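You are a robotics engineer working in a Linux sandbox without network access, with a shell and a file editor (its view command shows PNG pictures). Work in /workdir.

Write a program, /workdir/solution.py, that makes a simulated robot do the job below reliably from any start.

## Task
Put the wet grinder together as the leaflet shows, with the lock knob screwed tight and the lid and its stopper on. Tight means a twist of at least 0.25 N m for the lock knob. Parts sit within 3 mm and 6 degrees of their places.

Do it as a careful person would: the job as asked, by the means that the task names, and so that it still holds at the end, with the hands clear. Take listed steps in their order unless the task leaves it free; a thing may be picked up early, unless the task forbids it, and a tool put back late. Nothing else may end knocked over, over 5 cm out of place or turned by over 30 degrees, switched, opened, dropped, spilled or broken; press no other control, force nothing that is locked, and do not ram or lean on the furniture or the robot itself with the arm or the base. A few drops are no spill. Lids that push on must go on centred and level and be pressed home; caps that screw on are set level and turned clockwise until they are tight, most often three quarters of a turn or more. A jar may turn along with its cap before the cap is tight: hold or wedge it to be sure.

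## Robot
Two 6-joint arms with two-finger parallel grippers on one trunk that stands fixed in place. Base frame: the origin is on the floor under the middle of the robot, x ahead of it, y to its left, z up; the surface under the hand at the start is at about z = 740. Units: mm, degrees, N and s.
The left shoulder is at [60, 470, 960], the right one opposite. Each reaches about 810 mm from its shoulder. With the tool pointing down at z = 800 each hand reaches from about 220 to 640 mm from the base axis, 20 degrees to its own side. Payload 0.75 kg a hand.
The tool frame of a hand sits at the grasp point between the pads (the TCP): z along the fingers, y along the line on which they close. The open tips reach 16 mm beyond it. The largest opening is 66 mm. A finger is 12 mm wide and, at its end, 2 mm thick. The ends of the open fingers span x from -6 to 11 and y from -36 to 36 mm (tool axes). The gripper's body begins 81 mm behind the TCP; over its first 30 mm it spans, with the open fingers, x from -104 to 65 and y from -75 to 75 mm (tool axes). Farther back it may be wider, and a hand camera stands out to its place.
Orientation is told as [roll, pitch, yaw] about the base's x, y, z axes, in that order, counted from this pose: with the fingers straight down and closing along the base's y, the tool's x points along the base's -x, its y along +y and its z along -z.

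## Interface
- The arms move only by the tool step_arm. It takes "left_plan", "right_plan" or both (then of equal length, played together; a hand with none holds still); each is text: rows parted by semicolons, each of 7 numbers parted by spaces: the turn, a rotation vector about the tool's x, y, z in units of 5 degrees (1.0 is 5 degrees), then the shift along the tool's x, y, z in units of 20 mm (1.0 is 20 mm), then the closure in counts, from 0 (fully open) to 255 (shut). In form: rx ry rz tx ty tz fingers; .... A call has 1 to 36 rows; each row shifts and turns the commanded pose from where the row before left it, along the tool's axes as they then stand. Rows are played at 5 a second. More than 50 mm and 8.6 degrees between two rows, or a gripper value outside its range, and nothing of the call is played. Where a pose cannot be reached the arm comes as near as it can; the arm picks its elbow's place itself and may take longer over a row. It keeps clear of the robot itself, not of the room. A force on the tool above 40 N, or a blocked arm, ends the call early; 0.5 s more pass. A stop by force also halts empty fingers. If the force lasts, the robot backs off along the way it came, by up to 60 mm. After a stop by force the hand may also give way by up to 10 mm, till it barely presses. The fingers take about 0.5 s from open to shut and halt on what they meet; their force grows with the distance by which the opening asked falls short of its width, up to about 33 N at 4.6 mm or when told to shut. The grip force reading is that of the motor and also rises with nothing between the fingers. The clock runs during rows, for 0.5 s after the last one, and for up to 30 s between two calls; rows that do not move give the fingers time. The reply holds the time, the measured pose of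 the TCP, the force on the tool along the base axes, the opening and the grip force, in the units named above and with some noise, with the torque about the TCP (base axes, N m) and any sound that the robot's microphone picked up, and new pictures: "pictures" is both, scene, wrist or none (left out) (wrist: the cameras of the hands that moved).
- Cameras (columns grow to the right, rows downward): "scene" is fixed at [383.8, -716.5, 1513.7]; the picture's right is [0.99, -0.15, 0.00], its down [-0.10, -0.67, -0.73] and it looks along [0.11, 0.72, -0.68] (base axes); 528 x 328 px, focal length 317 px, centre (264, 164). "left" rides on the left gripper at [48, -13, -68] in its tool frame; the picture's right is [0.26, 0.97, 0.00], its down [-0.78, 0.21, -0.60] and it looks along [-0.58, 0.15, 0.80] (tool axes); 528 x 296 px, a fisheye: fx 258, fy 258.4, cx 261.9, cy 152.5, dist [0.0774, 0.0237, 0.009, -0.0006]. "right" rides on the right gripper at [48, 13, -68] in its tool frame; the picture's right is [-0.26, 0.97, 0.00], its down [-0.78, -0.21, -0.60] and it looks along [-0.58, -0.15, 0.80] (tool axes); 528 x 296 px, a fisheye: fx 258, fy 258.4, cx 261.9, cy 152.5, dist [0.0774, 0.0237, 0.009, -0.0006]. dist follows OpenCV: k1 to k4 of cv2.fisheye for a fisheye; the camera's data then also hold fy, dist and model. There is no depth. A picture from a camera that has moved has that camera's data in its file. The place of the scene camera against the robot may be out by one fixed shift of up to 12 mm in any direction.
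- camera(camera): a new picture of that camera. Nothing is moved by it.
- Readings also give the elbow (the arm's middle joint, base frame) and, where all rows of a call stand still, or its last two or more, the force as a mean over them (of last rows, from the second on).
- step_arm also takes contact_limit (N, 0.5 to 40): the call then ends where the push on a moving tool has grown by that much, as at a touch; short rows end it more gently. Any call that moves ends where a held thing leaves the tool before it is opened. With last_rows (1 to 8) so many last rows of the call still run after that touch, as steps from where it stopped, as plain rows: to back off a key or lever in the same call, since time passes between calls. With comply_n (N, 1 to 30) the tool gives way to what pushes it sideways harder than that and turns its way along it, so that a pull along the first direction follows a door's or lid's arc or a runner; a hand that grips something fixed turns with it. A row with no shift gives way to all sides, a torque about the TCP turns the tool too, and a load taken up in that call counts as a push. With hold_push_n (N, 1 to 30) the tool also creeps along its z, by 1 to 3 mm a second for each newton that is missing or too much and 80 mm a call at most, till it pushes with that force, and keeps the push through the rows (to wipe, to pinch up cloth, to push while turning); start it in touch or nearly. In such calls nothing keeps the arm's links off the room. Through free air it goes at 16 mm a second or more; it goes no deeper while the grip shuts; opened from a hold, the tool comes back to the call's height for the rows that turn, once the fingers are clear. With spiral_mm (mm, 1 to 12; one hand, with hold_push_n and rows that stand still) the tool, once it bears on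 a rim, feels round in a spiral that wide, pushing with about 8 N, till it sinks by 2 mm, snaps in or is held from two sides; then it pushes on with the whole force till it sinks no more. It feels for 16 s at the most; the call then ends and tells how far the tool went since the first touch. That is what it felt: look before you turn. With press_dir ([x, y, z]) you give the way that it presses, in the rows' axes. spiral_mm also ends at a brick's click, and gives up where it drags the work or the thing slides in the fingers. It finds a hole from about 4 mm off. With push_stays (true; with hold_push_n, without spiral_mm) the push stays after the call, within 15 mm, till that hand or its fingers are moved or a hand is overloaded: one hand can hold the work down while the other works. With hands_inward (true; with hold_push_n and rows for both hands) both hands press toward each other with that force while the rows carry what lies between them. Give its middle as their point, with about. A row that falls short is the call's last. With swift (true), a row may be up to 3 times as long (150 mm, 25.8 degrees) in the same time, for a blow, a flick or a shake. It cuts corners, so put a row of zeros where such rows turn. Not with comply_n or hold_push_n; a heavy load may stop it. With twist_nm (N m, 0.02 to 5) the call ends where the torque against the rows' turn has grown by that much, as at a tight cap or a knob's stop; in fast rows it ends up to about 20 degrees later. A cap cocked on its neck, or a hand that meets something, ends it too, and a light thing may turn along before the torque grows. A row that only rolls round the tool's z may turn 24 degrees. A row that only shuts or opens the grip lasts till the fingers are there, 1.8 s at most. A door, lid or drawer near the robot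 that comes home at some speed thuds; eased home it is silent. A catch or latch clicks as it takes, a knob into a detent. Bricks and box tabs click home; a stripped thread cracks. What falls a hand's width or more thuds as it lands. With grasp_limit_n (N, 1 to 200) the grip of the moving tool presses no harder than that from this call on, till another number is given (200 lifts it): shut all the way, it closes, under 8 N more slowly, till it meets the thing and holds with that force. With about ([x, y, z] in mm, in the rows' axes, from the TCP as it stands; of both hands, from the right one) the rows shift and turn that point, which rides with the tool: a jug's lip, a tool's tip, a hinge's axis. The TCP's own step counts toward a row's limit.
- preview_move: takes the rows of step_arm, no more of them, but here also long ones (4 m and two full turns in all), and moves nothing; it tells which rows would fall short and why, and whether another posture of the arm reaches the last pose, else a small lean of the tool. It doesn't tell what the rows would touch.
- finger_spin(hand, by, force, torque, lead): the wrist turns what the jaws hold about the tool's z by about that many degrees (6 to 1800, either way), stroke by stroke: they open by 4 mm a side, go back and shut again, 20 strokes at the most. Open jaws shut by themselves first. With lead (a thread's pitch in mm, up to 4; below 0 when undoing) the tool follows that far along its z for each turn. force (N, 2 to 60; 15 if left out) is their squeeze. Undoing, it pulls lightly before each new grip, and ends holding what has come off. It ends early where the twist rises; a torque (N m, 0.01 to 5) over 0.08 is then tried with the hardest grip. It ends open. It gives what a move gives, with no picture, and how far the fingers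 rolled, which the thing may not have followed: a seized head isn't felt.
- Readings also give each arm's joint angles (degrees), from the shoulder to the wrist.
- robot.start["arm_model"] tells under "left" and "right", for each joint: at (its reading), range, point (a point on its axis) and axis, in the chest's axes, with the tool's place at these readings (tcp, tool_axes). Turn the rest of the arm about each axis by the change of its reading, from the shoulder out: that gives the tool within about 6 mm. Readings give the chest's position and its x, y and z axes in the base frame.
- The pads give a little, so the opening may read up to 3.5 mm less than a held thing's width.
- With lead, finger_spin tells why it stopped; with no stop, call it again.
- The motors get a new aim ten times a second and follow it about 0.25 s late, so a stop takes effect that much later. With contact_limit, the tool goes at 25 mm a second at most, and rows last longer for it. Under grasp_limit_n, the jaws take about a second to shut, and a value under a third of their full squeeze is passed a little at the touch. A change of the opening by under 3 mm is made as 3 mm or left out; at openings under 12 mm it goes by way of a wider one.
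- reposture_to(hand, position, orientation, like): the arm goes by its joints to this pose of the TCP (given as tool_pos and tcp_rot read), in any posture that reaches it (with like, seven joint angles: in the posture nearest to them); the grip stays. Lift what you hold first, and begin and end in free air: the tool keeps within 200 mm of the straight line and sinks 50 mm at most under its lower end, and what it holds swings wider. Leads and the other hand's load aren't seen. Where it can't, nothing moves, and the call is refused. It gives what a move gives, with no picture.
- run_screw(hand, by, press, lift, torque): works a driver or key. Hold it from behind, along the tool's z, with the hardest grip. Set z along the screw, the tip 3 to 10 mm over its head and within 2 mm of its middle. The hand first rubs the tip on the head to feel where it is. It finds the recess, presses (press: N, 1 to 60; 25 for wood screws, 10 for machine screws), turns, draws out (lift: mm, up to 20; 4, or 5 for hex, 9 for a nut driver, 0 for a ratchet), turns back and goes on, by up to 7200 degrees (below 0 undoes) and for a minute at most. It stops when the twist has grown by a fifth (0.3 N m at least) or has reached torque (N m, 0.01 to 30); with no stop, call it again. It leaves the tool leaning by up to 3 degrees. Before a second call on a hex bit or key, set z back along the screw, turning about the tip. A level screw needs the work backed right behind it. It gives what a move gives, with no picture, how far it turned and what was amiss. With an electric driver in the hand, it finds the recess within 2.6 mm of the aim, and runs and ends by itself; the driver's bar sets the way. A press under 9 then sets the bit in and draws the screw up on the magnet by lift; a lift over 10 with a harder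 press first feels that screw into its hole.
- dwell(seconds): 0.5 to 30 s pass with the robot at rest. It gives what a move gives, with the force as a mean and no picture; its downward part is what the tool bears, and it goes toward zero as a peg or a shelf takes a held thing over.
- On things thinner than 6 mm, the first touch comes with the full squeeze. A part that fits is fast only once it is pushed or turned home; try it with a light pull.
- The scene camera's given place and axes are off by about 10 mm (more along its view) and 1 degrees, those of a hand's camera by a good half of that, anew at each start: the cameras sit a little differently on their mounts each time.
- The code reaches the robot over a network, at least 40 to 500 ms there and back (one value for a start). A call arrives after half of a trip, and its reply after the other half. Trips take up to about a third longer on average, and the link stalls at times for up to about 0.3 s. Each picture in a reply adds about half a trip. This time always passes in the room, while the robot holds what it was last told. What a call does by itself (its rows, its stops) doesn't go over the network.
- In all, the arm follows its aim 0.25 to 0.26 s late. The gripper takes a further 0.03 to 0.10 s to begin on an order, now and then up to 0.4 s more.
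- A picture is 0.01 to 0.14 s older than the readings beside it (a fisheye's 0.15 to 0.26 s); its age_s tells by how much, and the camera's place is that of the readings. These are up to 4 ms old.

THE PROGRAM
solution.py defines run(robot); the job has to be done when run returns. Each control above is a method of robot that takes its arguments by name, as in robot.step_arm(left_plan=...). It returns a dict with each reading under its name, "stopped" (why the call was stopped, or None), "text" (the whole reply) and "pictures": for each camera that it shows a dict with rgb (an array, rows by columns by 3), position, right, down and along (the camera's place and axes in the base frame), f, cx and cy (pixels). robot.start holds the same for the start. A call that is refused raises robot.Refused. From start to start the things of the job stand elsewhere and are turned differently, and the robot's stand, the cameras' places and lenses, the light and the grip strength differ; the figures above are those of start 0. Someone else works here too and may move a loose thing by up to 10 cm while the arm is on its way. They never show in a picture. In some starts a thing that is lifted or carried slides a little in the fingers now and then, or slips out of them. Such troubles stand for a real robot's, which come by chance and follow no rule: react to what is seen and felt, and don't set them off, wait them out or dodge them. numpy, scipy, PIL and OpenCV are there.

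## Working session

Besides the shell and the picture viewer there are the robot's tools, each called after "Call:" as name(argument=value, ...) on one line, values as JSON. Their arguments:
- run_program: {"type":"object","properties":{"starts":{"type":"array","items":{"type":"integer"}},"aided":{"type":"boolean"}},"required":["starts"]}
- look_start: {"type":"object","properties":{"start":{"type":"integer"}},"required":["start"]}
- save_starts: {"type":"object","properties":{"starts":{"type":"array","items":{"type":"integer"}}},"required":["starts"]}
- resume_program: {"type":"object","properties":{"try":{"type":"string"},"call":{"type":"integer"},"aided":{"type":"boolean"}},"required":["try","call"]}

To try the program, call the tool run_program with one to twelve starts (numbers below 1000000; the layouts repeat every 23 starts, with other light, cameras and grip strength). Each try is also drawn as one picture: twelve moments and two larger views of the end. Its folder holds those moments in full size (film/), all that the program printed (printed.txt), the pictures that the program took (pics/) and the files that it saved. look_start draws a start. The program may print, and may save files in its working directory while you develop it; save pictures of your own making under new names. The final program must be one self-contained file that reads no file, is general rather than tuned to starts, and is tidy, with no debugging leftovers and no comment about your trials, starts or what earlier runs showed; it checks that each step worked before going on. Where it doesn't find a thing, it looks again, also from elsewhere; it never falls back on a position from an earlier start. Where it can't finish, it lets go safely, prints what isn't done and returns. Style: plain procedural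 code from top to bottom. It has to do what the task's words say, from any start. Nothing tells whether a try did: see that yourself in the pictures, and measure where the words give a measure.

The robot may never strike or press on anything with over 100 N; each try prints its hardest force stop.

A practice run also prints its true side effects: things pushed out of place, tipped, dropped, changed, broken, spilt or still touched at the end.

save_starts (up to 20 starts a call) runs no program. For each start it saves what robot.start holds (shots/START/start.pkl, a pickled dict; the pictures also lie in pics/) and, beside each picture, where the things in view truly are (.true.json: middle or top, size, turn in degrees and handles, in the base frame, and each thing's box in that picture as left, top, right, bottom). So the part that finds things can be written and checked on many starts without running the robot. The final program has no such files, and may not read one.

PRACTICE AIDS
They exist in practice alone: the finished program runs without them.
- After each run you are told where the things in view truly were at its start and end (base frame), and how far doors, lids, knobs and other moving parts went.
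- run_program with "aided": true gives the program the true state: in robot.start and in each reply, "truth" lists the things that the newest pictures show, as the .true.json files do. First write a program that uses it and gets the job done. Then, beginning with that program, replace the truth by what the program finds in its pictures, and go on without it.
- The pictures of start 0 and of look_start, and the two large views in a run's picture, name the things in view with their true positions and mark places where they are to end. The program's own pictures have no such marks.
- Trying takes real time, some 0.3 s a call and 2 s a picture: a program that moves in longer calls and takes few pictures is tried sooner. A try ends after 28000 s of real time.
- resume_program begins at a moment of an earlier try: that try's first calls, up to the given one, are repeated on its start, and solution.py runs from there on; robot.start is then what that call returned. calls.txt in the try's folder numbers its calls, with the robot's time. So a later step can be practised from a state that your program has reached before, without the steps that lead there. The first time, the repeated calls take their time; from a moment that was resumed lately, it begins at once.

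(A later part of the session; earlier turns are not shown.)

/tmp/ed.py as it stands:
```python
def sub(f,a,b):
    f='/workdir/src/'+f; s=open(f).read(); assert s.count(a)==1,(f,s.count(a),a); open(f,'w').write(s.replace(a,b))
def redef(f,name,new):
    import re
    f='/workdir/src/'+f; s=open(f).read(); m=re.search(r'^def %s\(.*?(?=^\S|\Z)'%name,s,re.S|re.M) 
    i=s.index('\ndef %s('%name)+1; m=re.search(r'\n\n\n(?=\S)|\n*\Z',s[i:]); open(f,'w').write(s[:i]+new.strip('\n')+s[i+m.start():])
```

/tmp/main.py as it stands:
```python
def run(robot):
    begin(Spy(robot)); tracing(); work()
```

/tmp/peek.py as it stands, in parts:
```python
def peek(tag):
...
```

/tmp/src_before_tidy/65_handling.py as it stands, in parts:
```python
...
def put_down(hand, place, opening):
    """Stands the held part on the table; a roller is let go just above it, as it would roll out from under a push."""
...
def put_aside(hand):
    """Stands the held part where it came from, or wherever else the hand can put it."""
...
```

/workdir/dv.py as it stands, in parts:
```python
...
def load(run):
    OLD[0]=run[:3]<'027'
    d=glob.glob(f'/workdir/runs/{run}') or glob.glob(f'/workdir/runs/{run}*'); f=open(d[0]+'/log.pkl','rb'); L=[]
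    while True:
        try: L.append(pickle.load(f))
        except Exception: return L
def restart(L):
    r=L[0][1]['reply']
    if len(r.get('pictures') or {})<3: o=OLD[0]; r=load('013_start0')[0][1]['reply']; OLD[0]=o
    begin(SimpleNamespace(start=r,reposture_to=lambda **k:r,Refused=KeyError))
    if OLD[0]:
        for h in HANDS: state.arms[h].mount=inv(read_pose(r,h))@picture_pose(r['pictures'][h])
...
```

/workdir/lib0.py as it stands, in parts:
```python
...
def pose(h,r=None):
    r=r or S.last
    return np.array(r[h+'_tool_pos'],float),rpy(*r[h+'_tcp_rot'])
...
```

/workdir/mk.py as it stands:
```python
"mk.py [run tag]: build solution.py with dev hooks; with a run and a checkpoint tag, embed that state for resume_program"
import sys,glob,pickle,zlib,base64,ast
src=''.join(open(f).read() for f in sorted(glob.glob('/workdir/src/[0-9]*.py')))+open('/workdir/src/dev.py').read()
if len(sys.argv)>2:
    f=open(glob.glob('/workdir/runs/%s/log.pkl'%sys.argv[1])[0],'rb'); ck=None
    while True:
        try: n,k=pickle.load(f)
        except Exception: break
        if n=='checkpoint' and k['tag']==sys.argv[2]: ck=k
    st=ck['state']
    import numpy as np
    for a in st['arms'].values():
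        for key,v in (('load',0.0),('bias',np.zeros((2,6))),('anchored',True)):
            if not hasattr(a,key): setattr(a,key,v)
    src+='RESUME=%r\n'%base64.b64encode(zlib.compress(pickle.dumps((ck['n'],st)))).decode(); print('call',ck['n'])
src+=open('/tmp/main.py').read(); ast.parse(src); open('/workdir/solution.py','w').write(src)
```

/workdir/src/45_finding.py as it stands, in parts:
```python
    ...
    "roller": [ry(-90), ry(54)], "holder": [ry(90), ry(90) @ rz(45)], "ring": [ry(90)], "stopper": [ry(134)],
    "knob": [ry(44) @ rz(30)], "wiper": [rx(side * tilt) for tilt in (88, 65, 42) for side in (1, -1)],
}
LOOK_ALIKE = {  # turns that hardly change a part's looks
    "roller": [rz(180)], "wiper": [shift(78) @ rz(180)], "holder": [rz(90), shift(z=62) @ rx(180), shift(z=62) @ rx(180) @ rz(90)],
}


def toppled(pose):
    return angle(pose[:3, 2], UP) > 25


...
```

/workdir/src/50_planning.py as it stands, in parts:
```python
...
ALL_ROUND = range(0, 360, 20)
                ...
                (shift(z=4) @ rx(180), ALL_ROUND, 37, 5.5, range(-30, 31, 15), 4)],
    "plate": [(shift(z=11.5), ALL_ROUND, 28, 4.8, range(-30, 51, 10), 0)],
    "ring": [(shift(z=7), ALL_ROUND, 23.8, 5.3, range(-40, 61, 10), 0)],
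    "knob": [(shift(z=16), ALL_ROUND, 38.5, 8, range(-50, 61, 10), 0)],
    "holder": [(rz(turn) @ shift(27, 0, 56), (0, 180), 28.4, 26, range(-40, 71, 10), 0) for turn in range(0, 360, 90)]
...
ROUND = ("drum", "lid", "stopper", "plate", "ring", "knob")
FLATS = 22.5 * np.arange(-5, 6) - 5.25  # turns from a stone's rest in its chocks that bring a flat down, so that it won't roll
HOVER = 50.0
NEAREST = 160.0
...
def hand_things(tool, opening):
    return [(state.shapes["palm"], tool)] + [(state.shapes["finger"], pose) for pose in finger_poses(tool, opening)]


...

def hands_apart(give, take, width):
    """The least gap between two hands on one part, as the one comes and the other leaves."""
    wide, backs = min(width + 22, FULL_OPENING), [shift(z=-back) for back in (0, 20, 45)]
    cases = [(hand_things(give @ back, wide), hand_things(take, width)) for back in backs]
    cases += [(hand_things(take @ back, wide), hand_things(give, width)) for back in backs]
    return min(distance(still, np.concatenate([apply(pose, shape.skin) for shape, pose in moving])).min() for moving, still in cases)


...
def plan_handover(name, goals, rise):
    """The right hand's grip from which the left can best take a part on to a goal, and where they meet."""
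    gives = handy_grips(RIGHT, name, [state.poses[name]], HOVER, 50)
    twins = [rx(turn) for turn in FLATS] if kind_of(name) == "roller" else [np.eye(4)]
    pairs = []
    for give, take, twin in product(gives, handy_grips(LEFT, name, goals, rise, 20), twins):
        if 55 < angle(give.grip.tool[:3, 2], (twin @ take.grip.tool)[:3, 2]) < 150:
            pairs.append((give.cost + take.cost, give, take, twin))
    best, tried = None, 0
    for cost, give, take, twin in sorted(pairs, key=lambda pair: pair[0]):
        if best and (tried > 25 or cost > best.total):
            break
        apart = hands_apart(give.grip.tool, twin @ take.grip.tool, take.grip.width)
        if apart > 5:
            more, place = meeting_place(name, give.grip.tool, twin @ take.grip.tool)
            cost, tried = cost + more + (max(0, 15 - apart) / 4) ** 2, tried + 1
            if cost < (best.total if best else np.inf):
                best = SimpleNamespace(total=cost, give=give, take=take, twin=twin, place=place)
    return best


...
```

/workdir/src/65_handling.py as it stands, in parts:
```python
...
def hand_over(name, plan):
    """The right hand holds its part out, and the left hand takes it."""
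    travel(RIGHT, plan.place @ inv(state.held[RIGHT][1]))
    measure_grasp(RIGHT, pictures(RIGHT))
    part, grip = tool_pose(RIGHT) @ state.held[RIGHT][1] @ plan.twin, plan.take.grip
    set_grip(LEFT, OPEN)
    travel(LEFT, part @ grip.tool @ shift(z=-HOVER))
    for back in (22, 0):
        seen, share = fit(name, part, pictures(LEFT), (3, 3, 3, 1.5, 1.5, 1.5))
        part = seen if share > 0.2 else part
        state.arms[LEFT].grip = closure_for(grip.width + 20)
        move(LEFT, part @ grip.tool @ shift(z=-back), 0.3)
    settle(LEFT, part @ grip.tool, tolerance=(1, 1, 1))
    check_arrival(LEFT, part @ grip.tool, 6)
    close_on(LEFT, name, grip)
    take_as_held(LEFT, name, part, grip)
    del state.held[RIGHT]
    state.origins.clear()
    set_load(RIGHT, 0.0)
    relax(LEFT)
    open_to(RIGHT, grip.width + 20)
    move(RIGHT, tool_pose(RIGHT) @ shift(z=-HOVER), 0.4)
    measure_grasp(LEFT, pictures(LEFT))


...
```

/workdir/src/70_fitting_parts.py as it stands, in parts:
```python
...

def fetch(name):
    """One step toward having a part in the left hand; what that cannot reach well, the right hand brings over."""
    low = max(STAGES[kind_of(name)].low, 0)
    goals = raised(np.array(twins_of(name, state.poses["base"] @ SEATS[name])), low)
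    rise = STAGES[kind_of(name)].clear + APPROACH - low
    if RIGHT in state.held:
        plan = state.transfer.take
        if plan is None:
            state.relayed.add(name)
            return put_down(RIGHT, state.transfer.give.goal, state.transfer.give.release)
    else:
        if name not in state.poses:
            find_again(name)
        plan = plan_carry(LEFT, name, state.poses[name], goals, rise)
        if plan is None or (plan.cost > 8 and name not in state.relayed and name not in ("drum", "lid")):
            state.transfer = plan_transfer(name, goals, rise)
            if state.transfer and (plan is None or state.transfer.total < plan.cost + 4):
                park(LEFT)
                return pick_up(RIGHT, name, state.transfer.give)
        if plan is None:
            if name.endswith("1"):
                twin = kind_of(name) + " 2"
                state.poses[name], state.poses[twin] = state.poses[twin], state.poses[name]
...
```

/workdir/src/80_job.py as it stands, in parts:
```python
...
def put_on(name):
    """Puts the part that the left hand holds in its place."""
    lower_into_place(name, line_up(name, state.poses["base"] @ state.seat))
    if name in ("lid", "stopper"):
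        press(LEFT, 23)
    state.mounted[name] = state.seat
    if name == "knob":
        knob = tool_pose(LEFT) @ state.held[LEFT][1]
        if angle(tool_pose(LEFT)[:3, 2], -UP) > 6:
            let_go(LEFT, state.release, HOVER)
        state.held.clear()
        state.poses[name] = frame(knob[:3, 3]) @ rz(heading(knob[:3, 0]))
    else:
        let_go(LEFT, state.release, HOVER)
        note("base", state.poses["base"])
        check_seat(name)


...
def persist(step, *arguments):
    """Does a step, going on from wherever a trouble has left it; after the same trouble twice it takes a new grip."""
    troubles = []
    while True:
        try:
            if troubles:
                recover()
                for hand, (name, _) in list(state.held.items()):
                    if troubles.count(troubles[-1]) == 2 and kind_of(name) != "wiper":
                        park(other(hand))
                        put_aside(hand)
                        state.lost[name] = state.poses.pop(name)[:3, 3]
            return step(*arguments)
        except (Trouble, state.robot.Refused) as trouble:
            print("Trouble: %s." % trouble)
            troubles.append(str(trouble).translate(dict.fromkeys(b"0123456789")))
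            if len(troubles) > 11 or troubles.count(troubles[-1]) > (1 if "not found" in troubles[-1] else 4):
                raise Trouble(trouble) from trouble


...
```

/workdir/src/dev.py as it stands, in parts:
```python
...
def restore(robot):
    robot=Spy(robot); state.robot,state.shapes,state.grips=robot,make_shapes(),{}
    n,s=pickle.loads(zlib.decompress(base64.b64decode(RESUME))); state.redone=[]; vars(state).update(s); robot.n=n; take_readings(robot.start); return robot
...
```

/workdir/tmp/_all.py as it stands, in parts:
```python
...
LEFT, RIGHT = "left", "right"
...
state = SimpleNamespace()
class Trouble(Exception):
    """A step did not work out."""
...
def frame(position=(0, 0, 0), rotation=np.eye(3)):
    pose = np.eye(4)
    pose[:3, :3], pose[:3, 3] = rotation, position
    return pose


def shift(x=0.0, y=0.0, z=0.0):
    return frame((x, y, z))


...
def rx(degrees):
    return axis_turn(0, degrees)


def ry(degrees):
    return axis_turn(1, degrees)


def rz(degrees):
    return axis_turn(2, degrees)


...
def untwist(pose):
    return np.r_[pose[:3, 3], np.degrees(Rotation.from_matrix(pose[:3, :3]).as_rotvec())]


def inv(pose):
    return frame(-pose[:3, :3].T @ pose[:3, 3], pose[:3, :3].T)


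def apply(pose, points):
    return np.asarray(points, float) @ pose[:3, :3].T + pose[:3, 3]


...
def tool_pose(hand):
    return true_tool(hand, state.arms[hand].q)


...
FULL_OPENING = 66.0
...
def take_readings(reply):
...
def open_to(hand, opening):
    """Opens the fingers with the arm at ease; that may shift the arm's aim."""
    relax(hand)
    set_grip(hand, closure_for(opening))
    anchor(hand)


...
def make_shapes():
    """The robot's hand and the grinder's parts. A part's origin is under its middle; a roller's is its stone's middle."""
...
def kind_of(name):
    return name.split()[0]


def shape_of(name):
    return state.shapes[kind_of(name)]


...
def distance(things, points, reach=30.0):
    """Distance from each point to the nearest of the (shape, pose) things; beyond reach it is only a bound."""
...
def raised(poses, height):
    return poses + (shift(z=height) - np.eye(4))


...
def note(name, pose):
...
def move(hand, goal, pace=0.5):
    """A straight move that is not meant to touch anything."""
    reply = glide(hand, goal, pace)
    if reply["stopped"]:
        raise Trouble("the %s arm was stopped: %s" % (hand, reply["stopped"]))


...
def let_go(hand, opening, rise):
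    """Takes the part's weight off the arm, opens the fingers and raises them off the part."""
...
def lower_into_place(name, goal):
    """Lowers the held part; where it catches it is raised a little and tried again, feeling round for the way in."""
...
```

View /workdir/tmp/a.png

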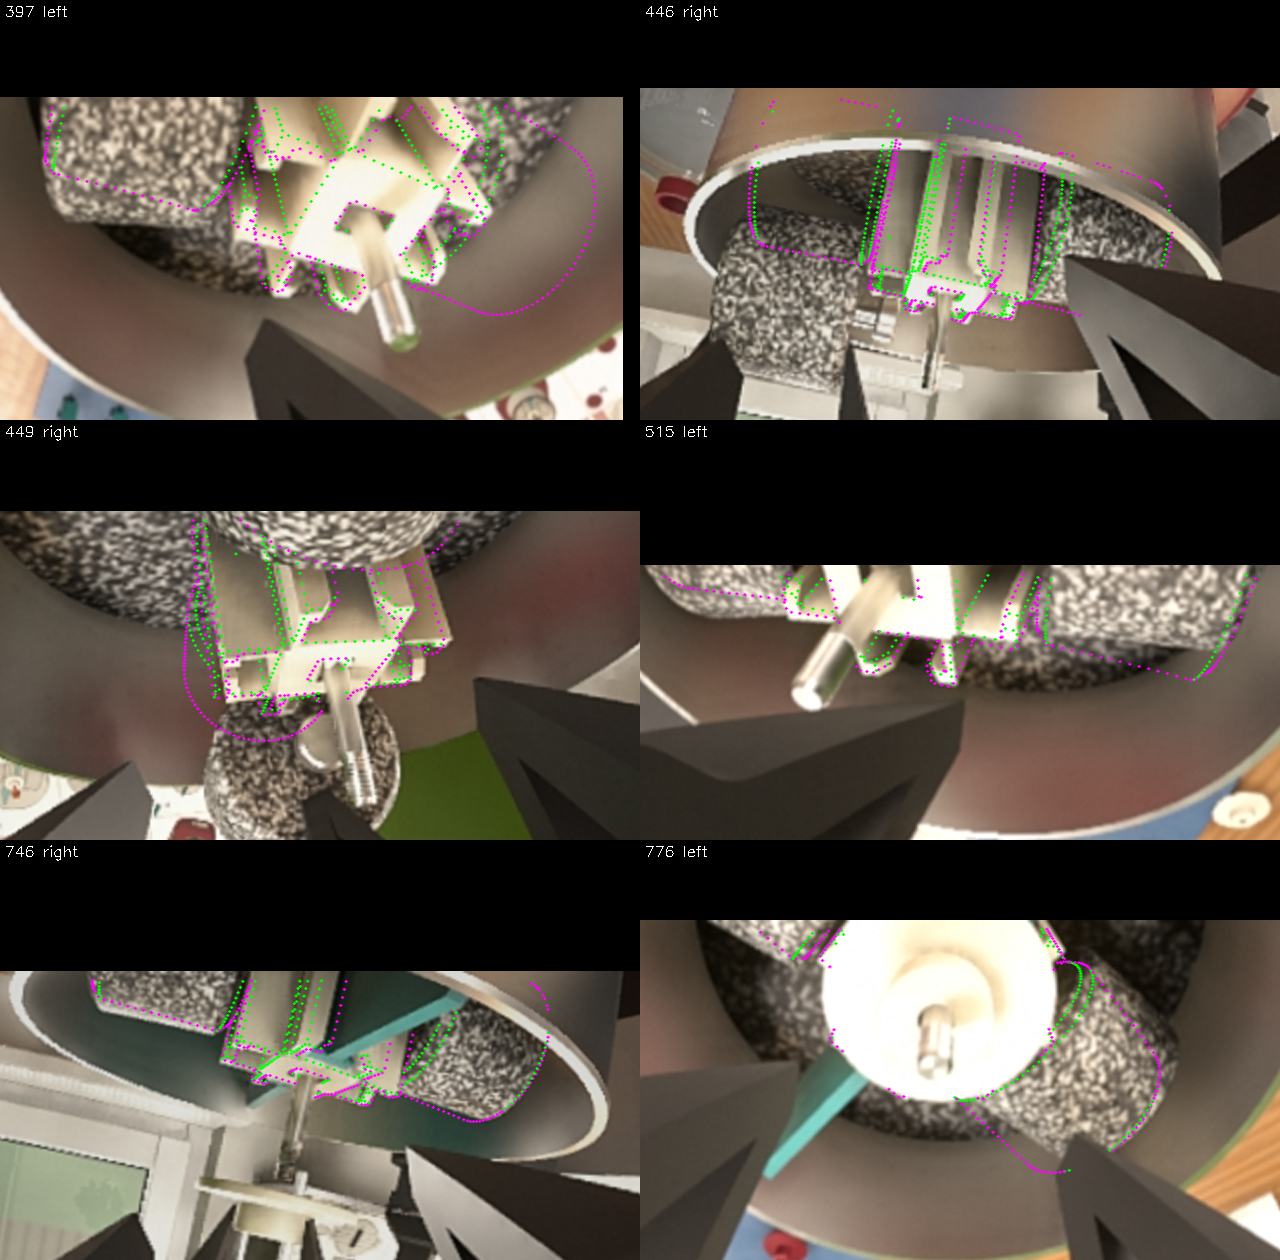

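```bash
cd /workdir; export OMP_NUM_THREADS=1; cat > /tmp/t14.py <<'EOF'
exec(open('/workdir/dv.py').read())
for run in sys.argv[1:]:
    L=load(run); restart(L); ck={}
    for i,(n,k) in enumerate(L):
        if n=='checkpoint' and k['tag'].startswith('roller'): ck[k['tag']]=(i,k)
    for name in ('roller 1','roller 2'):
        i,k=ck[name+' lined up']; vars(state).update(k['state'])
        g=state.held[LEFT][1]; seat=state.poses['base']@state.seat; out=''
        for n2,k2 in L[ck[name+' on'][0]-7:ck[name+' on'][0]-2]:
            take_readings(k2['reply']); d=untwist(inv(seat)@tool_pose(LEFT)@g); out+=' | %.1f %.1f %.1f r%.1f y%.1f o%.0f'%(*d[:4],d[5],state.arms[LEFT].opening)
        print(run[9:],name[-1],'rel %.0f'%state.release,out)
EOF
python3 /tmp/t14.py 035_start92 035_start93 035_start95 035_start97 035_start98 035_start108 035_start113
```

```text
92 1 rel 66  | 0.3 -0.1 24.1 r0.8 y0.3 o50 | 0.4 -0.2 21.2 r0.7 y0.1 o50 | 0.4 0.7 20.2 r0.9 y0.2 o50 | -2.6 2.1 21.4 r0.5 y-0.3 o66 | -1.6 2.6 21.6 r0.7 y-0.2 o66
92 2 rel 66  | -0.1 0.5 27.4 r-0.4 y0.1 o50 | 0.6 0.0 21.7 r-0.5 y-0.0 o50 | 0.7 -0.1 20.6 r-0.6 y-0.1 o50 | -5.0 3.0 21.1 r-0.7 y0.7 o64 | -5.2 2.9 21.1 r-0.7 y0.7 o64
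93 1 rel 66  | -1.2 -0.8 24.4 r0.1 y0.0 o50 | -1.0 -0.7 21.9 r0.1 y0.1 o50 | -0.8 0.6 19.9 r0.4 y0.2 o50 | -3.0 2.3 22.3 r0.1 y-0.1 o66 | -2.8 2.0 23.2 r0.1 y-0.1 o66
93 2 rel 66  | -0.7 0.3 26.4 r-0.8 y-0.3 o50 | -0.7 -0.3 22.3 r-1.3 y-0.1 o50 | -1.4 -1.2 20.5 r-1.7 y-0.1 o50 | -5.8 1.7 21.5 r-1.5 y0.5 o64 | -5.9 1.5 21.5 r-1.6 y0.5 o64
95 1 rel 66  | 0.0 -0.3 22.2 r0.8 y-0.0 o50 | -0.1 -0.1 20.3 r0.7 y0.1 o50 | -0.3 1.5 19.1 r1.1 y0.2 o50 | -5.7 3.6 20.4 r0.7 y-0.6 o62 | -6.0 3.9 20.8 r0.8 y-0.6 o63
95 2 rel 66  | -0.1 -1.8 22.8 r-0.5 y0.0 o50 | -0.4 -1.9 20.2 r-0.8 y-0.1 o50 | -0.6 -2.4 19.8 r-0.9 y-0.1 o50 | -5.2 -0.6 20.4 r-1.0 y0.4 o64 | -5.2 -0.6 20.4 r-1.0 y0.4 o64
97 1 rel 66  | -0.1 -0.3 26.4 r0.2 y0.1 o50 | -0.9 -0.5 22.1 r0.1 y0.6 o50 | -1.1 0.3 21.1 r0.3 y0.7 o50 | -1.5 1.0 21.1 r0.4 y0.6 o66 | -1.5 1.0 21.2 r0.4 y0.6 o66
97 2 rel 66  | -0.2 0.1 24.8 r-0.3 y0.2 o50 | 0.0 0.6 23.4 r-0.3 y0.1 o50 | -0.8 -0.5 21.8 r-0.5 y0.2 o50 | -0.5 -0.7 21.9 r-0.5 y0.2 o66 | -0.2 -0.3 22.1 r-0.4 y0.2 o66
98 1 rel 66  | -0.2 0.6 22.8 r0.2 y0.1 o50 | 1.0 -1.8 20.0 r-0.5 y0.6 o50 | 0.9 -1.4 19.3 r-0.5 y0.5 o50 | -5.1 1.3 21.6 r-0.6 y-0.1 o64 | -5.2 1.4 22.0 r-0.6 y-0.0 o64
98 2 rel 66  | -1.5 -0.8 24.2 r-0.2 y0.3 o50 | -0.4 -0.0 21.5 r0.0 y0.2 o50 | -0.9 -0.5 21.1 r-0.1 y0.2 o50 | -5.7 2.5 22.3 r0.2 y0.8 o63 | -5.8 2.4 22.3 r0.1 y0.8 o63
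108 1 rel 66  | -1.0 -1.5 24.9 r0.3 y-0.3 o50 | -0.8 -1.2 21.5 r0.1 y-0.1 o50 | -1.5 -0.6 21.1 r0.3 y-0.1 o50 | -5.8 -4.5 22.0 r-0.1 y-0.6 o64 | -5.8 -4.5 22.0 r-0.1 y-0.6 o64
108 2 rel 66  | -0.9 -0.6 22.9 r0.4 y0.1 o50 | -0.9 -0.7 20.1 r0.5 y0.1 o50 | -0.9 -1.5 19.8 r0.3 y-0.0 o50 | -4.2 -2.3 21.1 r0.5 y0.3 o60 | -4.3 -2.3 21.1 r0.5 y0.3 o60
113 1 rel 66  | -1.7 0.1 22.7 r-0.2 y-0.0 o50 | -1.7 0.4 20.5 r-0.1 y-0.1 o50 | -1.1 1.1 19.8 r0.1 y-0.1 o50 | -6.0 3.1 22.3 r-0.2 y-0.6 o64 | -6.1 3.0 22.3 r-0.2 y-0.6 o64
113 2 rel 66  | 0.1 -0.8 22.7 r-0.3 y0.1 o50 | 0.1 -0.8 21.5 r-0.3 y0.1 o50 | -0.8 -1.4 21.0 r-0.4 y0.2 o50 | -0.5 -2.0 21.0 r-0.6 y0.3 o66 | -0.2 -1.7 21.2 r-0.5 y0.2 o66
```

```bash
cd /workdir; cat /tmp/resume.py; cat > /tmp/rel.sh <<'EOF'
#!/bin/bash
# rel.sh RUN NAME "err" opening roll [code]
cat /tmp/peek.py > /tmp/main.py
cat >> /tmp/main.py <<EOT
def run(robot):
    restore(robot); name='$2'
    goal=frame(-np.array([$3]))@state.poses['base']@state.seat
    $6
    lower_into_place(name,goal@rx($5)); g=state.held[LEFT][1]
    def where(): print('  ',untwist(inv(goal)@tool_pose(LEFT)@g).round(1),state.arms[LEFT].opening)
    where(); peek('down'); let_go(LEFT,$4,0.1); where(); move(LEFT,raised(tool_pose(LEFT),50),0.4); peek('end')
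EOT
python3 mk.py $1 "$2 lined up"
EOF
chmod +x /tmp/rel.sh; /tmp/rel.sh 035_start108 'roller 1' '0.18,0.94,-1.74' 66 0 pass
```

```text
def run(robot):
    restore(robot); tracing(); work()
call 371
```

Call:
resume_program(try="035_start108", call=371, aided=true)

```text
start 108: the program ran to its end; ended at 546 s after 29 calls; force stops 0; side effects: none; picture: runs/036_start108/film.png
truly, at the start (base frame, mm): grinder base middle [497.0, 77.0, 875.0], turned -4.0 degrees; grinder drum middle [371.0, 434.0, 795.0], turned 3.0 degrees; roller holder middle [592.0, -134.0, 779.0], turned -56.0 degrees; stone roller middle [419.0, -137.0, 782.0], turned -90.0 degrees; batter wiper middle [390.0, -368.0, 785.0], turned -90.0 degrees; stone roller middle [419.0, -242.0, 782.0], turned -90.0 degrees; batter wiper middle [450.0, -368.0, 785.0], turned -90.0 degrees; pressure plate middle [648.0, -232.0, 753.0], turned -11.0 degrees; buffer ring middle [731.0, -365.0, 746.0], turned 110.0 degrees; grinder lid middle [632.0, 353.0, 792.0], turned 90.0 degrees; lid stopper middle [535.0, -257.0, 763.0], turned -169.0 degrees; lock knob middle [573.0, -367.0, 760.0], turned -91.0 degrees; draining board middle [510.0, 354.0, 744.0], turned -90.0 degrees
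truly, at the end (base frame, mm): grinder base middle [402.0, 97.0, 875.0], turned 2.0 degrees; grinder drum middle [402.0, 99.0, 926.0], turned 14.0 degrees; roller holder middle [403.0, 99.0, 938.0], turned 7.0 degrees; stone roller middle [419.0, -137.0, 782.0], turned -90.0 degrees; batter wiper middle [390.0, -368.0, 785.0], turned -90.0 degrees; stone roller middle [352.0, 94.0, 927.0], turned -173.0 degrees; batter wiper middle [450.0, -368.0, 785.0], turned -90.0 degrees; pressure plate middle [648.0, -232.0, 753.0], turned -11.0 degrees; buffer ring middle [731.0, -365.0, 746.0], turned 110.0 degrees; grinder lid middle [632.0, 353.0, 792.0], turned 90.0 degrees; lid stopper middle [535.0, -257.0, 763.0], turned -169.0 degrees; lock knob middle [573.0, -367.0, 760.0], turned -91.0 degrees; draining board middle [510.0, 354.0, 744.0], turned -90.0 degrees; draining board middle [490.0, -260.0, 751.0], turned -90.0 degrees
   [-0.7 -1.1 22.   0.3  0.1 -0.4] 49.7
   PEEK [394] down      (base +0.4) H y+4 t0 z938 | R2 r52.1 s+1.2 y-1 t82 z951 |
   [-6.  -2.8 22.1  0.3  0.8 -1. ] 64.4
   PEEK [400] end       (base +0.4) H y+5 t0 z938 | R2 r51.1 s+3.2 y+5 t79 z927 |
```

```bash
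cd /workdir; /tmp/rel.sh 035_start108 'roller 1' '0.18,0.94,-1.74' 54.5 0 pass
```

```text
call 371
```

Call:
resume_program(try="035_start108", call=371, aided=true)

```text
start 108: the program ran to its end; ended at 546 s after 28 calls; force stops 0; side effects: none; picture: runs/037_start108/film.png
truly, at the start (base frame, mm): grinder base middle [497.0, 77.0, 875.0], turned -4.0 degrees; grinder drum middle [371.0, 434.0, 795.0], turned 3.0 degrees; roller holder middle [592.0, -134.0, 779.0], turned -56.0 degrees; stone roller middle [419.0, -137.0, 782.0], turned -90.0 degrees; batter wiper middle [390.0, -368.0, 785.0], turned -90.0 degrees; stone roller middle [419.0, -242.0, 782.0], turned -90.0 degrees; batter wiper middle [450.0, -368.0, 785.0], turned -90.0 degrees; pressure plate middle [648.0, -232.0, 753.0], turned -11.0 degrees; buffer ring middle [731.0, -365.0, 746.0], turned 110.0 degrees; grinder lid middle [632.0, 353.0, 792.0], turned 90.0 degrees; lid stopper middle [535.0, -257.0, 763.0], turned -169.0 degrees; lock knob middle [573.0, -367.0, 760.0], turned -91.0 degrees; draining board middle [510.0, 354.0, 744.0], turned -90.0 degrees
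truly, at the end (base frame, mm): grinder base middle [402.0, 97.0, 875.0], turned 2.0 degrees; grinder drum middle [402.0, 99.0, 926.0], turned 13.0 degrees; roller holder middle [403.0, 99.0, 938.0], turned 6.0 degrees; stone roller middle [419.0, -137.0, 782.0], turned -90.0 degrees; batter wiper middle [390.0, -368.0, 785.0], turned -90.0 degrees; stone roller middle [352.0, 94.0, 927.0], turned -174.0 degrees; batter wiper middle [450.0, -368.0, 785.0], turned -90.0 degrees; pressure plate middle [648.0, -232.0, 753.0], turned -11.0 degrees; buffer ring middle [731.0, -365.0, 746.0], turned 110.0 degrees; grinder lid middle [632.0, 353.0, 792.0], turned 90.0 degrees; lid stopper middle [535.0, -257.0, 763.0], turned -169.0 degrees; lock knob middle [573.0, -367.0, 760.0], turned -91.0 degrees; draining board middle [510.0, 354.0, 744.0], turned -90.0 degrees; draining board middle [490.0, -260.0, 751.0], turned -90.0 degrees
   [-0.6 -0.7 22.6  0.2  0.1 -0. ] 49.7
   PEEK [393] down      (base +0.4) H y+3 t0 z938 | R2 r52.1 s+1.2 y-1 t82 z951 |
   [-0.8 -0.5 22.1  0.2  0.2  0. ] 54.7
   PEEK [399] end       (base +0.4) H y+4 t0 z938 | R2 r51.1 s+3.2 y+4 t79 z927 |
```

```bash
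cd /workdir; /tmp/rel.sh 035_start108 'roller 1' '0.18,0.94,-1.74' 54.5 -4 pass
```

```text
call 371
```

Call:
resume_program(try="035_start108", call=371, aided=true)

```text
start 108: the program ran to its end; ended at 541 s after 22 calls; force stops 0; side effects: none; picture: runs/038_start108/film.png
truly, at the start (base frame, mm): grinder base middle [497.0, 77.0, 875.0], turned -4.0 degrees; grinder drum middle [371.0, 434.0, 795.0], turned 3.0 degrees; roller holder middle [592.0, -134.0, 779.0], turned -56.0 degrees; stone roller middle [419.0, -137.0, 782.0], turned -90.0 degrees; batter wiper middle [390.0, -368.0, 785.0], turned -90.0 degrees; stone roller middle [419.0, -242.0, 782.0], turned -90.0 degrees; batter wiper middle [450.0, -368.0, 785.0], turned -90.0 degrees; pressure plate middle [648.0, -232.0, 753.0], turned -11.0 degrees; buffer ring middle [731.0, -365.0, 746.0], turned 110.0 degrees; grinder lid middle [632.0, 353.0, 792.0], turned 90.0 degrees; lid stopper middle [535.0, -257.0, 763.0], turned -169.0 degrees; lock knob middle [573.0, -367.0, 760.0], turned -91.0 degrees; draining board middle [510.0, 354.0, 744.0], turned -90.0 degrees
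truly, at the end (base frame, mm): grinder base middle [402.0, 97.0, 875.0], turned 2.0 degrees; grinder drum middle [402.0, 99.0, 926.0], turned 13.0 degrees; roller holder middle [402.0, 100.0, 938.0], turned 4.0 degrees; stone roller middle [419.0, -137.0, 782.0], turned -90.0 degrees; batter wiper middle [390.0, -368.0, 785.0], turned -90.0 degrees; stone roller middle [350.0, 93.0, 927.0], turned -171.0 degrees; batter wiper middle [450.0, -368.0, 785.0], turned -90.0 degrees; pressure plate middle [648.0, -232.0, 753.0], turned -11.0 degrees; buffer ring middle [731.0, -365.0, 746.0], turned 110.0 degrees; grinder lid middle [632.0, 353.0, 792.0], turned 90.0 degrees; lid stopper middle [535.0, -257.0, 763.0], turned -169.0 degrees; lock knob middle [573.0, -367.0, 760.0], turned -91.0 degrees; draining board middle [510.0, 354.0, 744.0], turned -90.0 degrees; draining board middle [490.0, -260.0, 751.0], turned -90.0 degrees
   [-0.4 -0.1 20.7 -3.2 -0.3  0. ] 49.7
   PEEK [387] down      (base +0.4) H y+1 t0 z938 | R2 r51.1 s+1.2 y-1 t85 z949 |
   [-2.5 -1.6 20.6 -3.3 -0.1 -0.1] 54.7
   PEEK [393] end       (base +0.4) H y+2 t0 z938 | R2 r52.2 s+5.2 y+7 t79 z927 |
```

```bash
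cd /workdir; export OMP_NUM_THREADS=1; cat > /tmp/e5.py <<'EOF'
import sys; sys.path.insert(0,'/tmp')
from ed import *
sub('50_planning.py','''FLATS = 22.5 * np.arange(-5, 6) - 5.25  # turns from a stone's rest in its chocks that bring a flat down, so that it won't roll
''','''FLATS = 22.5 * np.arange(-5, 6)  # a stone has 16 flats; set down on an edge it would roll out of its place
CHOCKED = 5.25  # in its chocks it lies this far from a flat
''')
sub('50_planning.py','''    twins = [rx(turn) for turn in FLATS] if''','''    twins = [rx(turn - CHOCKED * (name not in state.lost)) for turn in FLATS] if''')
sub('50_planning.py','''    "plate": [(shift(z=11.5), ALL_ROUND, 28, 4.8, range(-30, 51, 10), 0)],''','''    "plate": [(shift(z=11.5), ALL_ROUND, 28, 4.8, range(-30, 51, 10), 0), (rx(180), ALL_ROUND, 61.6, 6, range(-30, 46, 15), 4)],''')
sub('50_planning.py','''    "knob": [(shift(z=16), ALL_ROUND, 38.5, 8, range(-50, 61, 10), 0)],''','''    "knob": [(shift(z=16), ALL_ROUND, 38.5, 8, range(-50, 61, 10), 0),
             (shift(z=12) @ rx(180), ALL_ROUND, 38.5, 7, range(-30, 46, 15), 4)],''')
redef('50_planning.py','hands_apart','''def hands_apart(*hands):
    """The least gap between two hands (tool pose, width) on one part, as the one comes and the other leaves."""
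    cases = [(hand_things(tool @ shift(z=-back), min(width + 22, FULL_OPENING)), hand_things(*still))
             for (tool, width), still in (hands, hands[::-1]) for back in (0, 20, 45)]
    return min(distance(still, np.concatenate([apply(pose, shape.skin) for shape, pose in moving])).min() for moving, still in cases)
''')
sub('50_planning.py','''hands_apart(give.grip.tool, twin @ take.grip.tool, take.grip.width)''','''hands_apart((give.grip.tool, give.grip.width), (twin @ take.grip.tool, take.grip.width))''')
sub('65_handling.py','''    open_to(RIGHT, grip.width + 20)''','''    open_to(RIGHT, plan.give.grip.width + 20)''')
sub('45_finding.py','''    "knob": [ry(44) @ rz(30)], "wiper"''','''    "knob": [ry(44) @ rz(30), rx(180)], "plate": [rx(180)],
    "wiper"''')
sub('45_finding.py','''shift(z=62) @ rx(180) @ rz(90)],
''','''shift(z=62) @ rx(180) @ rz(90)],
    "knob": [shift(z=24) @ rx(180)], "plate": [shift(z=16) @ rx(180)],
''')
sub('80_job.py','''    else:
        let_go(LEFT, state.release, HOVER)
''','''    else:
        let_go(LEFT, state.arms[LEFT].opening + 5 if kind_of(name) == "roller" else state.release, HOVER)
''')
sub('70_fitting_parts.py','''            return put_down(RIGHT, state.transfer.give.goal, state.transfer.give.release)
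''','''            put_down(RIGHT, state.transfer.give.goal, state.transfer.give.release)
            return forget(name) if toppled(state.origins[RIGHT]) else None
        if kind_of(name) == "roller" and name not in state.lost and not chocked(state.origins[RIGHT]):
            put_aside(RIGHT)
            return forget(name)
''')
redef('65_handling.py','lose','''def forget(name):
    """Gives up a part's known pose, keeping only where to look for it."""
    state.lost[name] = state.poses.pop(name)[:3, 3]


def lose(name, reason):
    forget(name)
    raise Trouble(reason)
''')
sub('80_job.py','''                        state.lost[name] = state.poses.pop(name)[:3, 3]
''','''                        forget(name)
''')
sub('70_fitting_parts.py','''def fetch(name):''','''def chocked(pose):
    return "racks" not in state.poses or distance([(shape_of("racks"), state.poses["racks"])], pose[None, :3, 3], 99)[0] < 42


def fetch(name):''')
EOF
python3 /tmp/e5.py; sed -n '/^def refine/,/^def table_edge/p' src/45_finding.py; python3 - <<'EOF'
exec(open('/workdir/dv.py').read())
make=make_shapes(); state.shapes=make
for s in range(22):
    state.poses,_=pickle.load(open(f'tmp/poses_{s}.pkl','rb')); note('board',state.poses['board'])
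    print(s,[round(distance([(shape_of("racks"), state.poses["racks"])], state.poses[n][None, :3, 3], 99)[0]) for n in('roller 1','roller 2')],end=' ')
EOF
```

```text
def refine(name, pose, views, reach):
    """Fits a resting part again, also turned in the ways that look nearly the same."""
    pose, share = fit(name, pose, views, looseness(name, pose, reach))
    if name == "holder" and share < SIGNS[name][4]:
        pose = max((fit(name, pose @ rz(turn), views[:5], looseness(name, pose, 5)) for turn in (0, 22, 45, 68)), key=lambda result: result[1])[0]
    if kind_of(name) not in LOOK_ALIKE:
        return pose, share
    twins = [pose] + [pose @ turn for turn in LOOK_ALIKE[kind_of(name)] if name in state.lost or not toppled(turn)]
    return max((fit(name, twin, views, looseness(name, pose, 1.5), rounds=2) for twin in twins), key=lambda result: result[1])


def table_edge(views):
0 [36, 36] 1 [35, 36] 2 [35, 36] 3 [35, 36] 4 [35, 36] 5 [35, 35] 6 [36, 59] 7 [35, 35] 8 [35, 35] 9 [35, 35] 10 [35, 35] 11 [35, 35] 12 [35, 35] 13 [34, 35] 14 [35, 35] 15 [35, 36] 16 [35, 35] 17 [34, 35] 18 [35, 35] 19 [35, 35] 20 [35, 35] 21 [36, 36] 
```

```bash
cd /workdir && ls && wc -l src/*.py && cat final.sh && cat mk.py && cat /tmp/fresh.py && cat src/dev.py && ls /tmp/*.py /tmp/*.sh
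```

```text
build.sh
cal.py
dv.py
errfit.py
final.sh
geo.py
kba.py
lg.sh
lib0.py
mk.py
pics
runs
sfm.py
shots
solution.py
src
start0
t_cal.py
tmp
tools.py
   183 src/10_kinematics.py
   274 src/20_motion.py
   206 src/25_shapes.py
    63 src/30_camera.py
   138 src/35_calibration.py
   173 src/40_fitting.py
   165 src/45_finding.py
   286 src/50_planning.py
   135 src/55_travel.py
   123 src/60_survey.py
   215 src/65_handling.py
   143 src/70_fitting_parts.py
   191 src/80_job.py
    62 src/dev.py
  2357 total
cat /workdir/src/[0-9]*.py > /workdir/solution.py
"mk.py [run tag]: build solution.py with dev hooks; with a run and a checkpoint tag, embed that state for resume_program"
import sys,glob,pickle,zlib,base64,ast
src=''.join(open(f).read() for f in sorted(glob.glob('/workdir/src/[0-9]*.py')))+open('/workdir/src/dev.py').read()
if len(sys.argv)>2:
    f=open(glob.glob('/workdir/runs/%s/log.pkl'%sys.argv[1])[0],'rb'); ck=None
    while True:
        try: n,k=pickle.load(f)
        except Exception: break
        if n=='checkpoint' and k['tag']==sys.argv[2]: ck=k
    st=ck['state']
    import numpy as np
    for a in st['arms'].values():
        for key,v in (('load',0.0),('bias',np.zeros((2,6))),('anchored',True)):
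            if not hasattr(a,key): setattr(a,key,v)
    src+='RESUME=%r\n'%base64.b64encode(zlib.compress(pickle.dumps((ck['n'],st)))).decode(); print('call',ck['n'])
src+=open('/tmp/main.py').read(); ast.parse(src); open('/workdir/solution.py','w').write(src)
def run(robot):
    begin(Spy(robot)); tracing(); work()
import pickle, time, os, sys, base64, zlib, traceback
np.set_printoptions(precision=2, suppress=True, linewidth=200)
T0=time.time()
def dlog(name, **kw):
    with open('log.pkl','ab') as f: pickle.dump((name, kw), f)
def snapshot():
    return {k:v for k,v in vars(state).items() if k not in ('robot','shapes','grips')}
def pp(T): return np.r_[T[:3,3],heading(T[:2,0]),angle(T[:3,2],UP)].round(1)
class Spy:
    def __init__(s, robot): s.r=robot; s.start=robot.start; s.Refused=robot.Refused; s.n=0; s.last=robot.start; dlog('start',reply=robot.start)
    def __getattr__(s, k):
        f=getattr(s.r,k)
        def g(**kw):
            r=f(**kw); s.n+=1; s.last=r
            dlog(k, n=s.n, args=kw, reply=dict(r), aims={h:a.aim.copy() for h,a in state.arms.items() if hasattr(a,'aim')}, state=snapshot() if r.get('pictures') else None)
            if r.get('stopped'): print('   [%d] stopped: %s'%(s.n,r['stopped']))
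            for l in r['text'].split('\n'):
                if 'sound' in l or 'fell short' in l or 'heard' in l: print('   [%d]'%s.n,l[:200])
            return r
        return g
def checkpoint(tag):
    dlog('checkpoint',tag=tag,n=state.robot.n,state=snapshot(),reply={}); print('== %s: call %d t %.0f cpu %.0f wall %.0f'%(tag,state.robot.n,state.robot.last.get('t',0),time.process_time(),time.time()-T0),flush=True)
def restore(robot):
    robot=Spy(robot); state.robot,state.shapes,state.grips=robot,make_shapes(),{}
    n,s=pickle.loads(zlib.decompress(base64.b64decode(RESUME))); state.redone=[]; vars(state).update(s); robot.n=n; take_readings(robot.start); return robot
def traced(name,fmt):
    f=globals()[name]
    def g(*a,**k):
        r=f(*a,**k); t=fmt(r,*a,**k)
        if t: print('   [%d] %s %s'%(state.robot.n,name,t),flush=True)
        return r
    globals()[name]=g
def tracing():
    traced('search',lambda r,n,v:len(v)!=26 and '%s %s %.2f'%(n,pp(r[0]),r[1]))
    traced('fit',lambda r,n,p,v,s,c=None,**k: sys._getframe(2).f_code.co_name not in ('search','refine','<genexpr>','<listcomp>','find_jaws') and '%s in %s by %s: %.2f d %s'%(n,sys._getframe(2).f_code.co_name,''.join(x.hand[0] for x in v),r[1],np.r_[apply(r[0],shape_of(n).middle)-apply(p,shape_of(n).middle),untwist(r[0]@inv(p))[3:]].round(1)))
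    traced('close_on',lambda r,h,n,g:'%s %s opening %.1f'%(h,n,state.arms[h].opening))
    traced('plan_drag',lambda r:'%s from %s'%(r,pp(state.poses['base'])))
    traced('draw_base',lambda r,s:'%s'%pp(state.poses['base']))
    traced('misplacement',lambda r,*a:'%s'%r)
    traced('descend',lambda r,h,g,*a,**k: sys._getframe(2).f_code.co_name=='lower_into_place' and 'short %.1f push %.1f'%(r,push_of(LEFT)))
    traced('tighten',lambda r:'%s torque %.2f'%(r,state.arms[LEFT].torque[2]))
    traced('roll_wrist',lambda r,to,*a,**k:to<0 and '%s q6 %.0f push %.1f torque %.2f'%(r,state.arms[LEFT].q[5],push_of(LEFT),state.arms[LEFT].torque[2]))
    traced('fetch',lambda r,n:checkpoint(n+(' held' if LEFT in state.held else ' fetch %d'%state.robot.n)))
    traced('line_up',lambda r,n,g:checkpoint(n+' lined up'))
    f=recover
    def g(): checkpoint('trouble %d'%state.robot.n); f()
    globals()['recover']=g
def work():
    to_do = [name for name in SEATS if name not in state.mounted]
    try:
        if "base" not in state.poses:
            persist(take_stock); checkpoint("stock")
        if not state.mounted and not state.held:
            persist(bring_base_near); checkpoint("base")
        while to_do:
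            persist(mount, to_do[0]); checkpoint(to_do.pop(0) + " on")
        persist(clear_hands)
        print("DONE")
    except Trouble:
        print("Not done: %s." % ", ".join(to_do))
        try: persist(give_up)
        except Trouble: print("The hands could not be cleared.")
/tmp/a.py
/tmp/b.py
/tmp/cnt.py
/tmp/e.py
/tmp/e1.py
/tmp/e2.py
/tmp/e3.py
/tmp/e4.py
/tmp/e5.py
/tmp/ed.py
/tmp/fresh.py
/tmp/fz.py
/tmp/k.py
/tmp/lg.py
/tmp/main.py
/tmp/mt.py
/tmp/peek.py
/tmp/plot.py
/tmp/q.py
/tmp/rel.sh
/tmp/resume.py
/tmp/sync.py
/tmp/sync2.py
/tmp/t1.py
/tmp/t10.py
/tmp/t11.py
/tmp/t12.py
/tmp/t13.py
/tmp/t14.py
/tmp/t2.py
/tmp/t21.py
/tmp/t3.py
/tmp/t4.py
/tmp/t5.py
/tmp/t6.py
/tmp/t7.py
/tmp/t8.py
/tmp/t9.py
/tmp/t_fall.py
/tmp/t_find.py
/tmp/t_grasp.py
/tmp/t_h.py
/tmp/t_lid.py
/tmp/t_line.py
/tmp/t_plan.py
/tmp/t_seat.py
/tmp/t_seat2.py
/tmp/t_top.py
/tmp/tau.py
/tmp/trace.py
/tmp/tx.py
/tmp/v1.py
/tmp/vw.py
```

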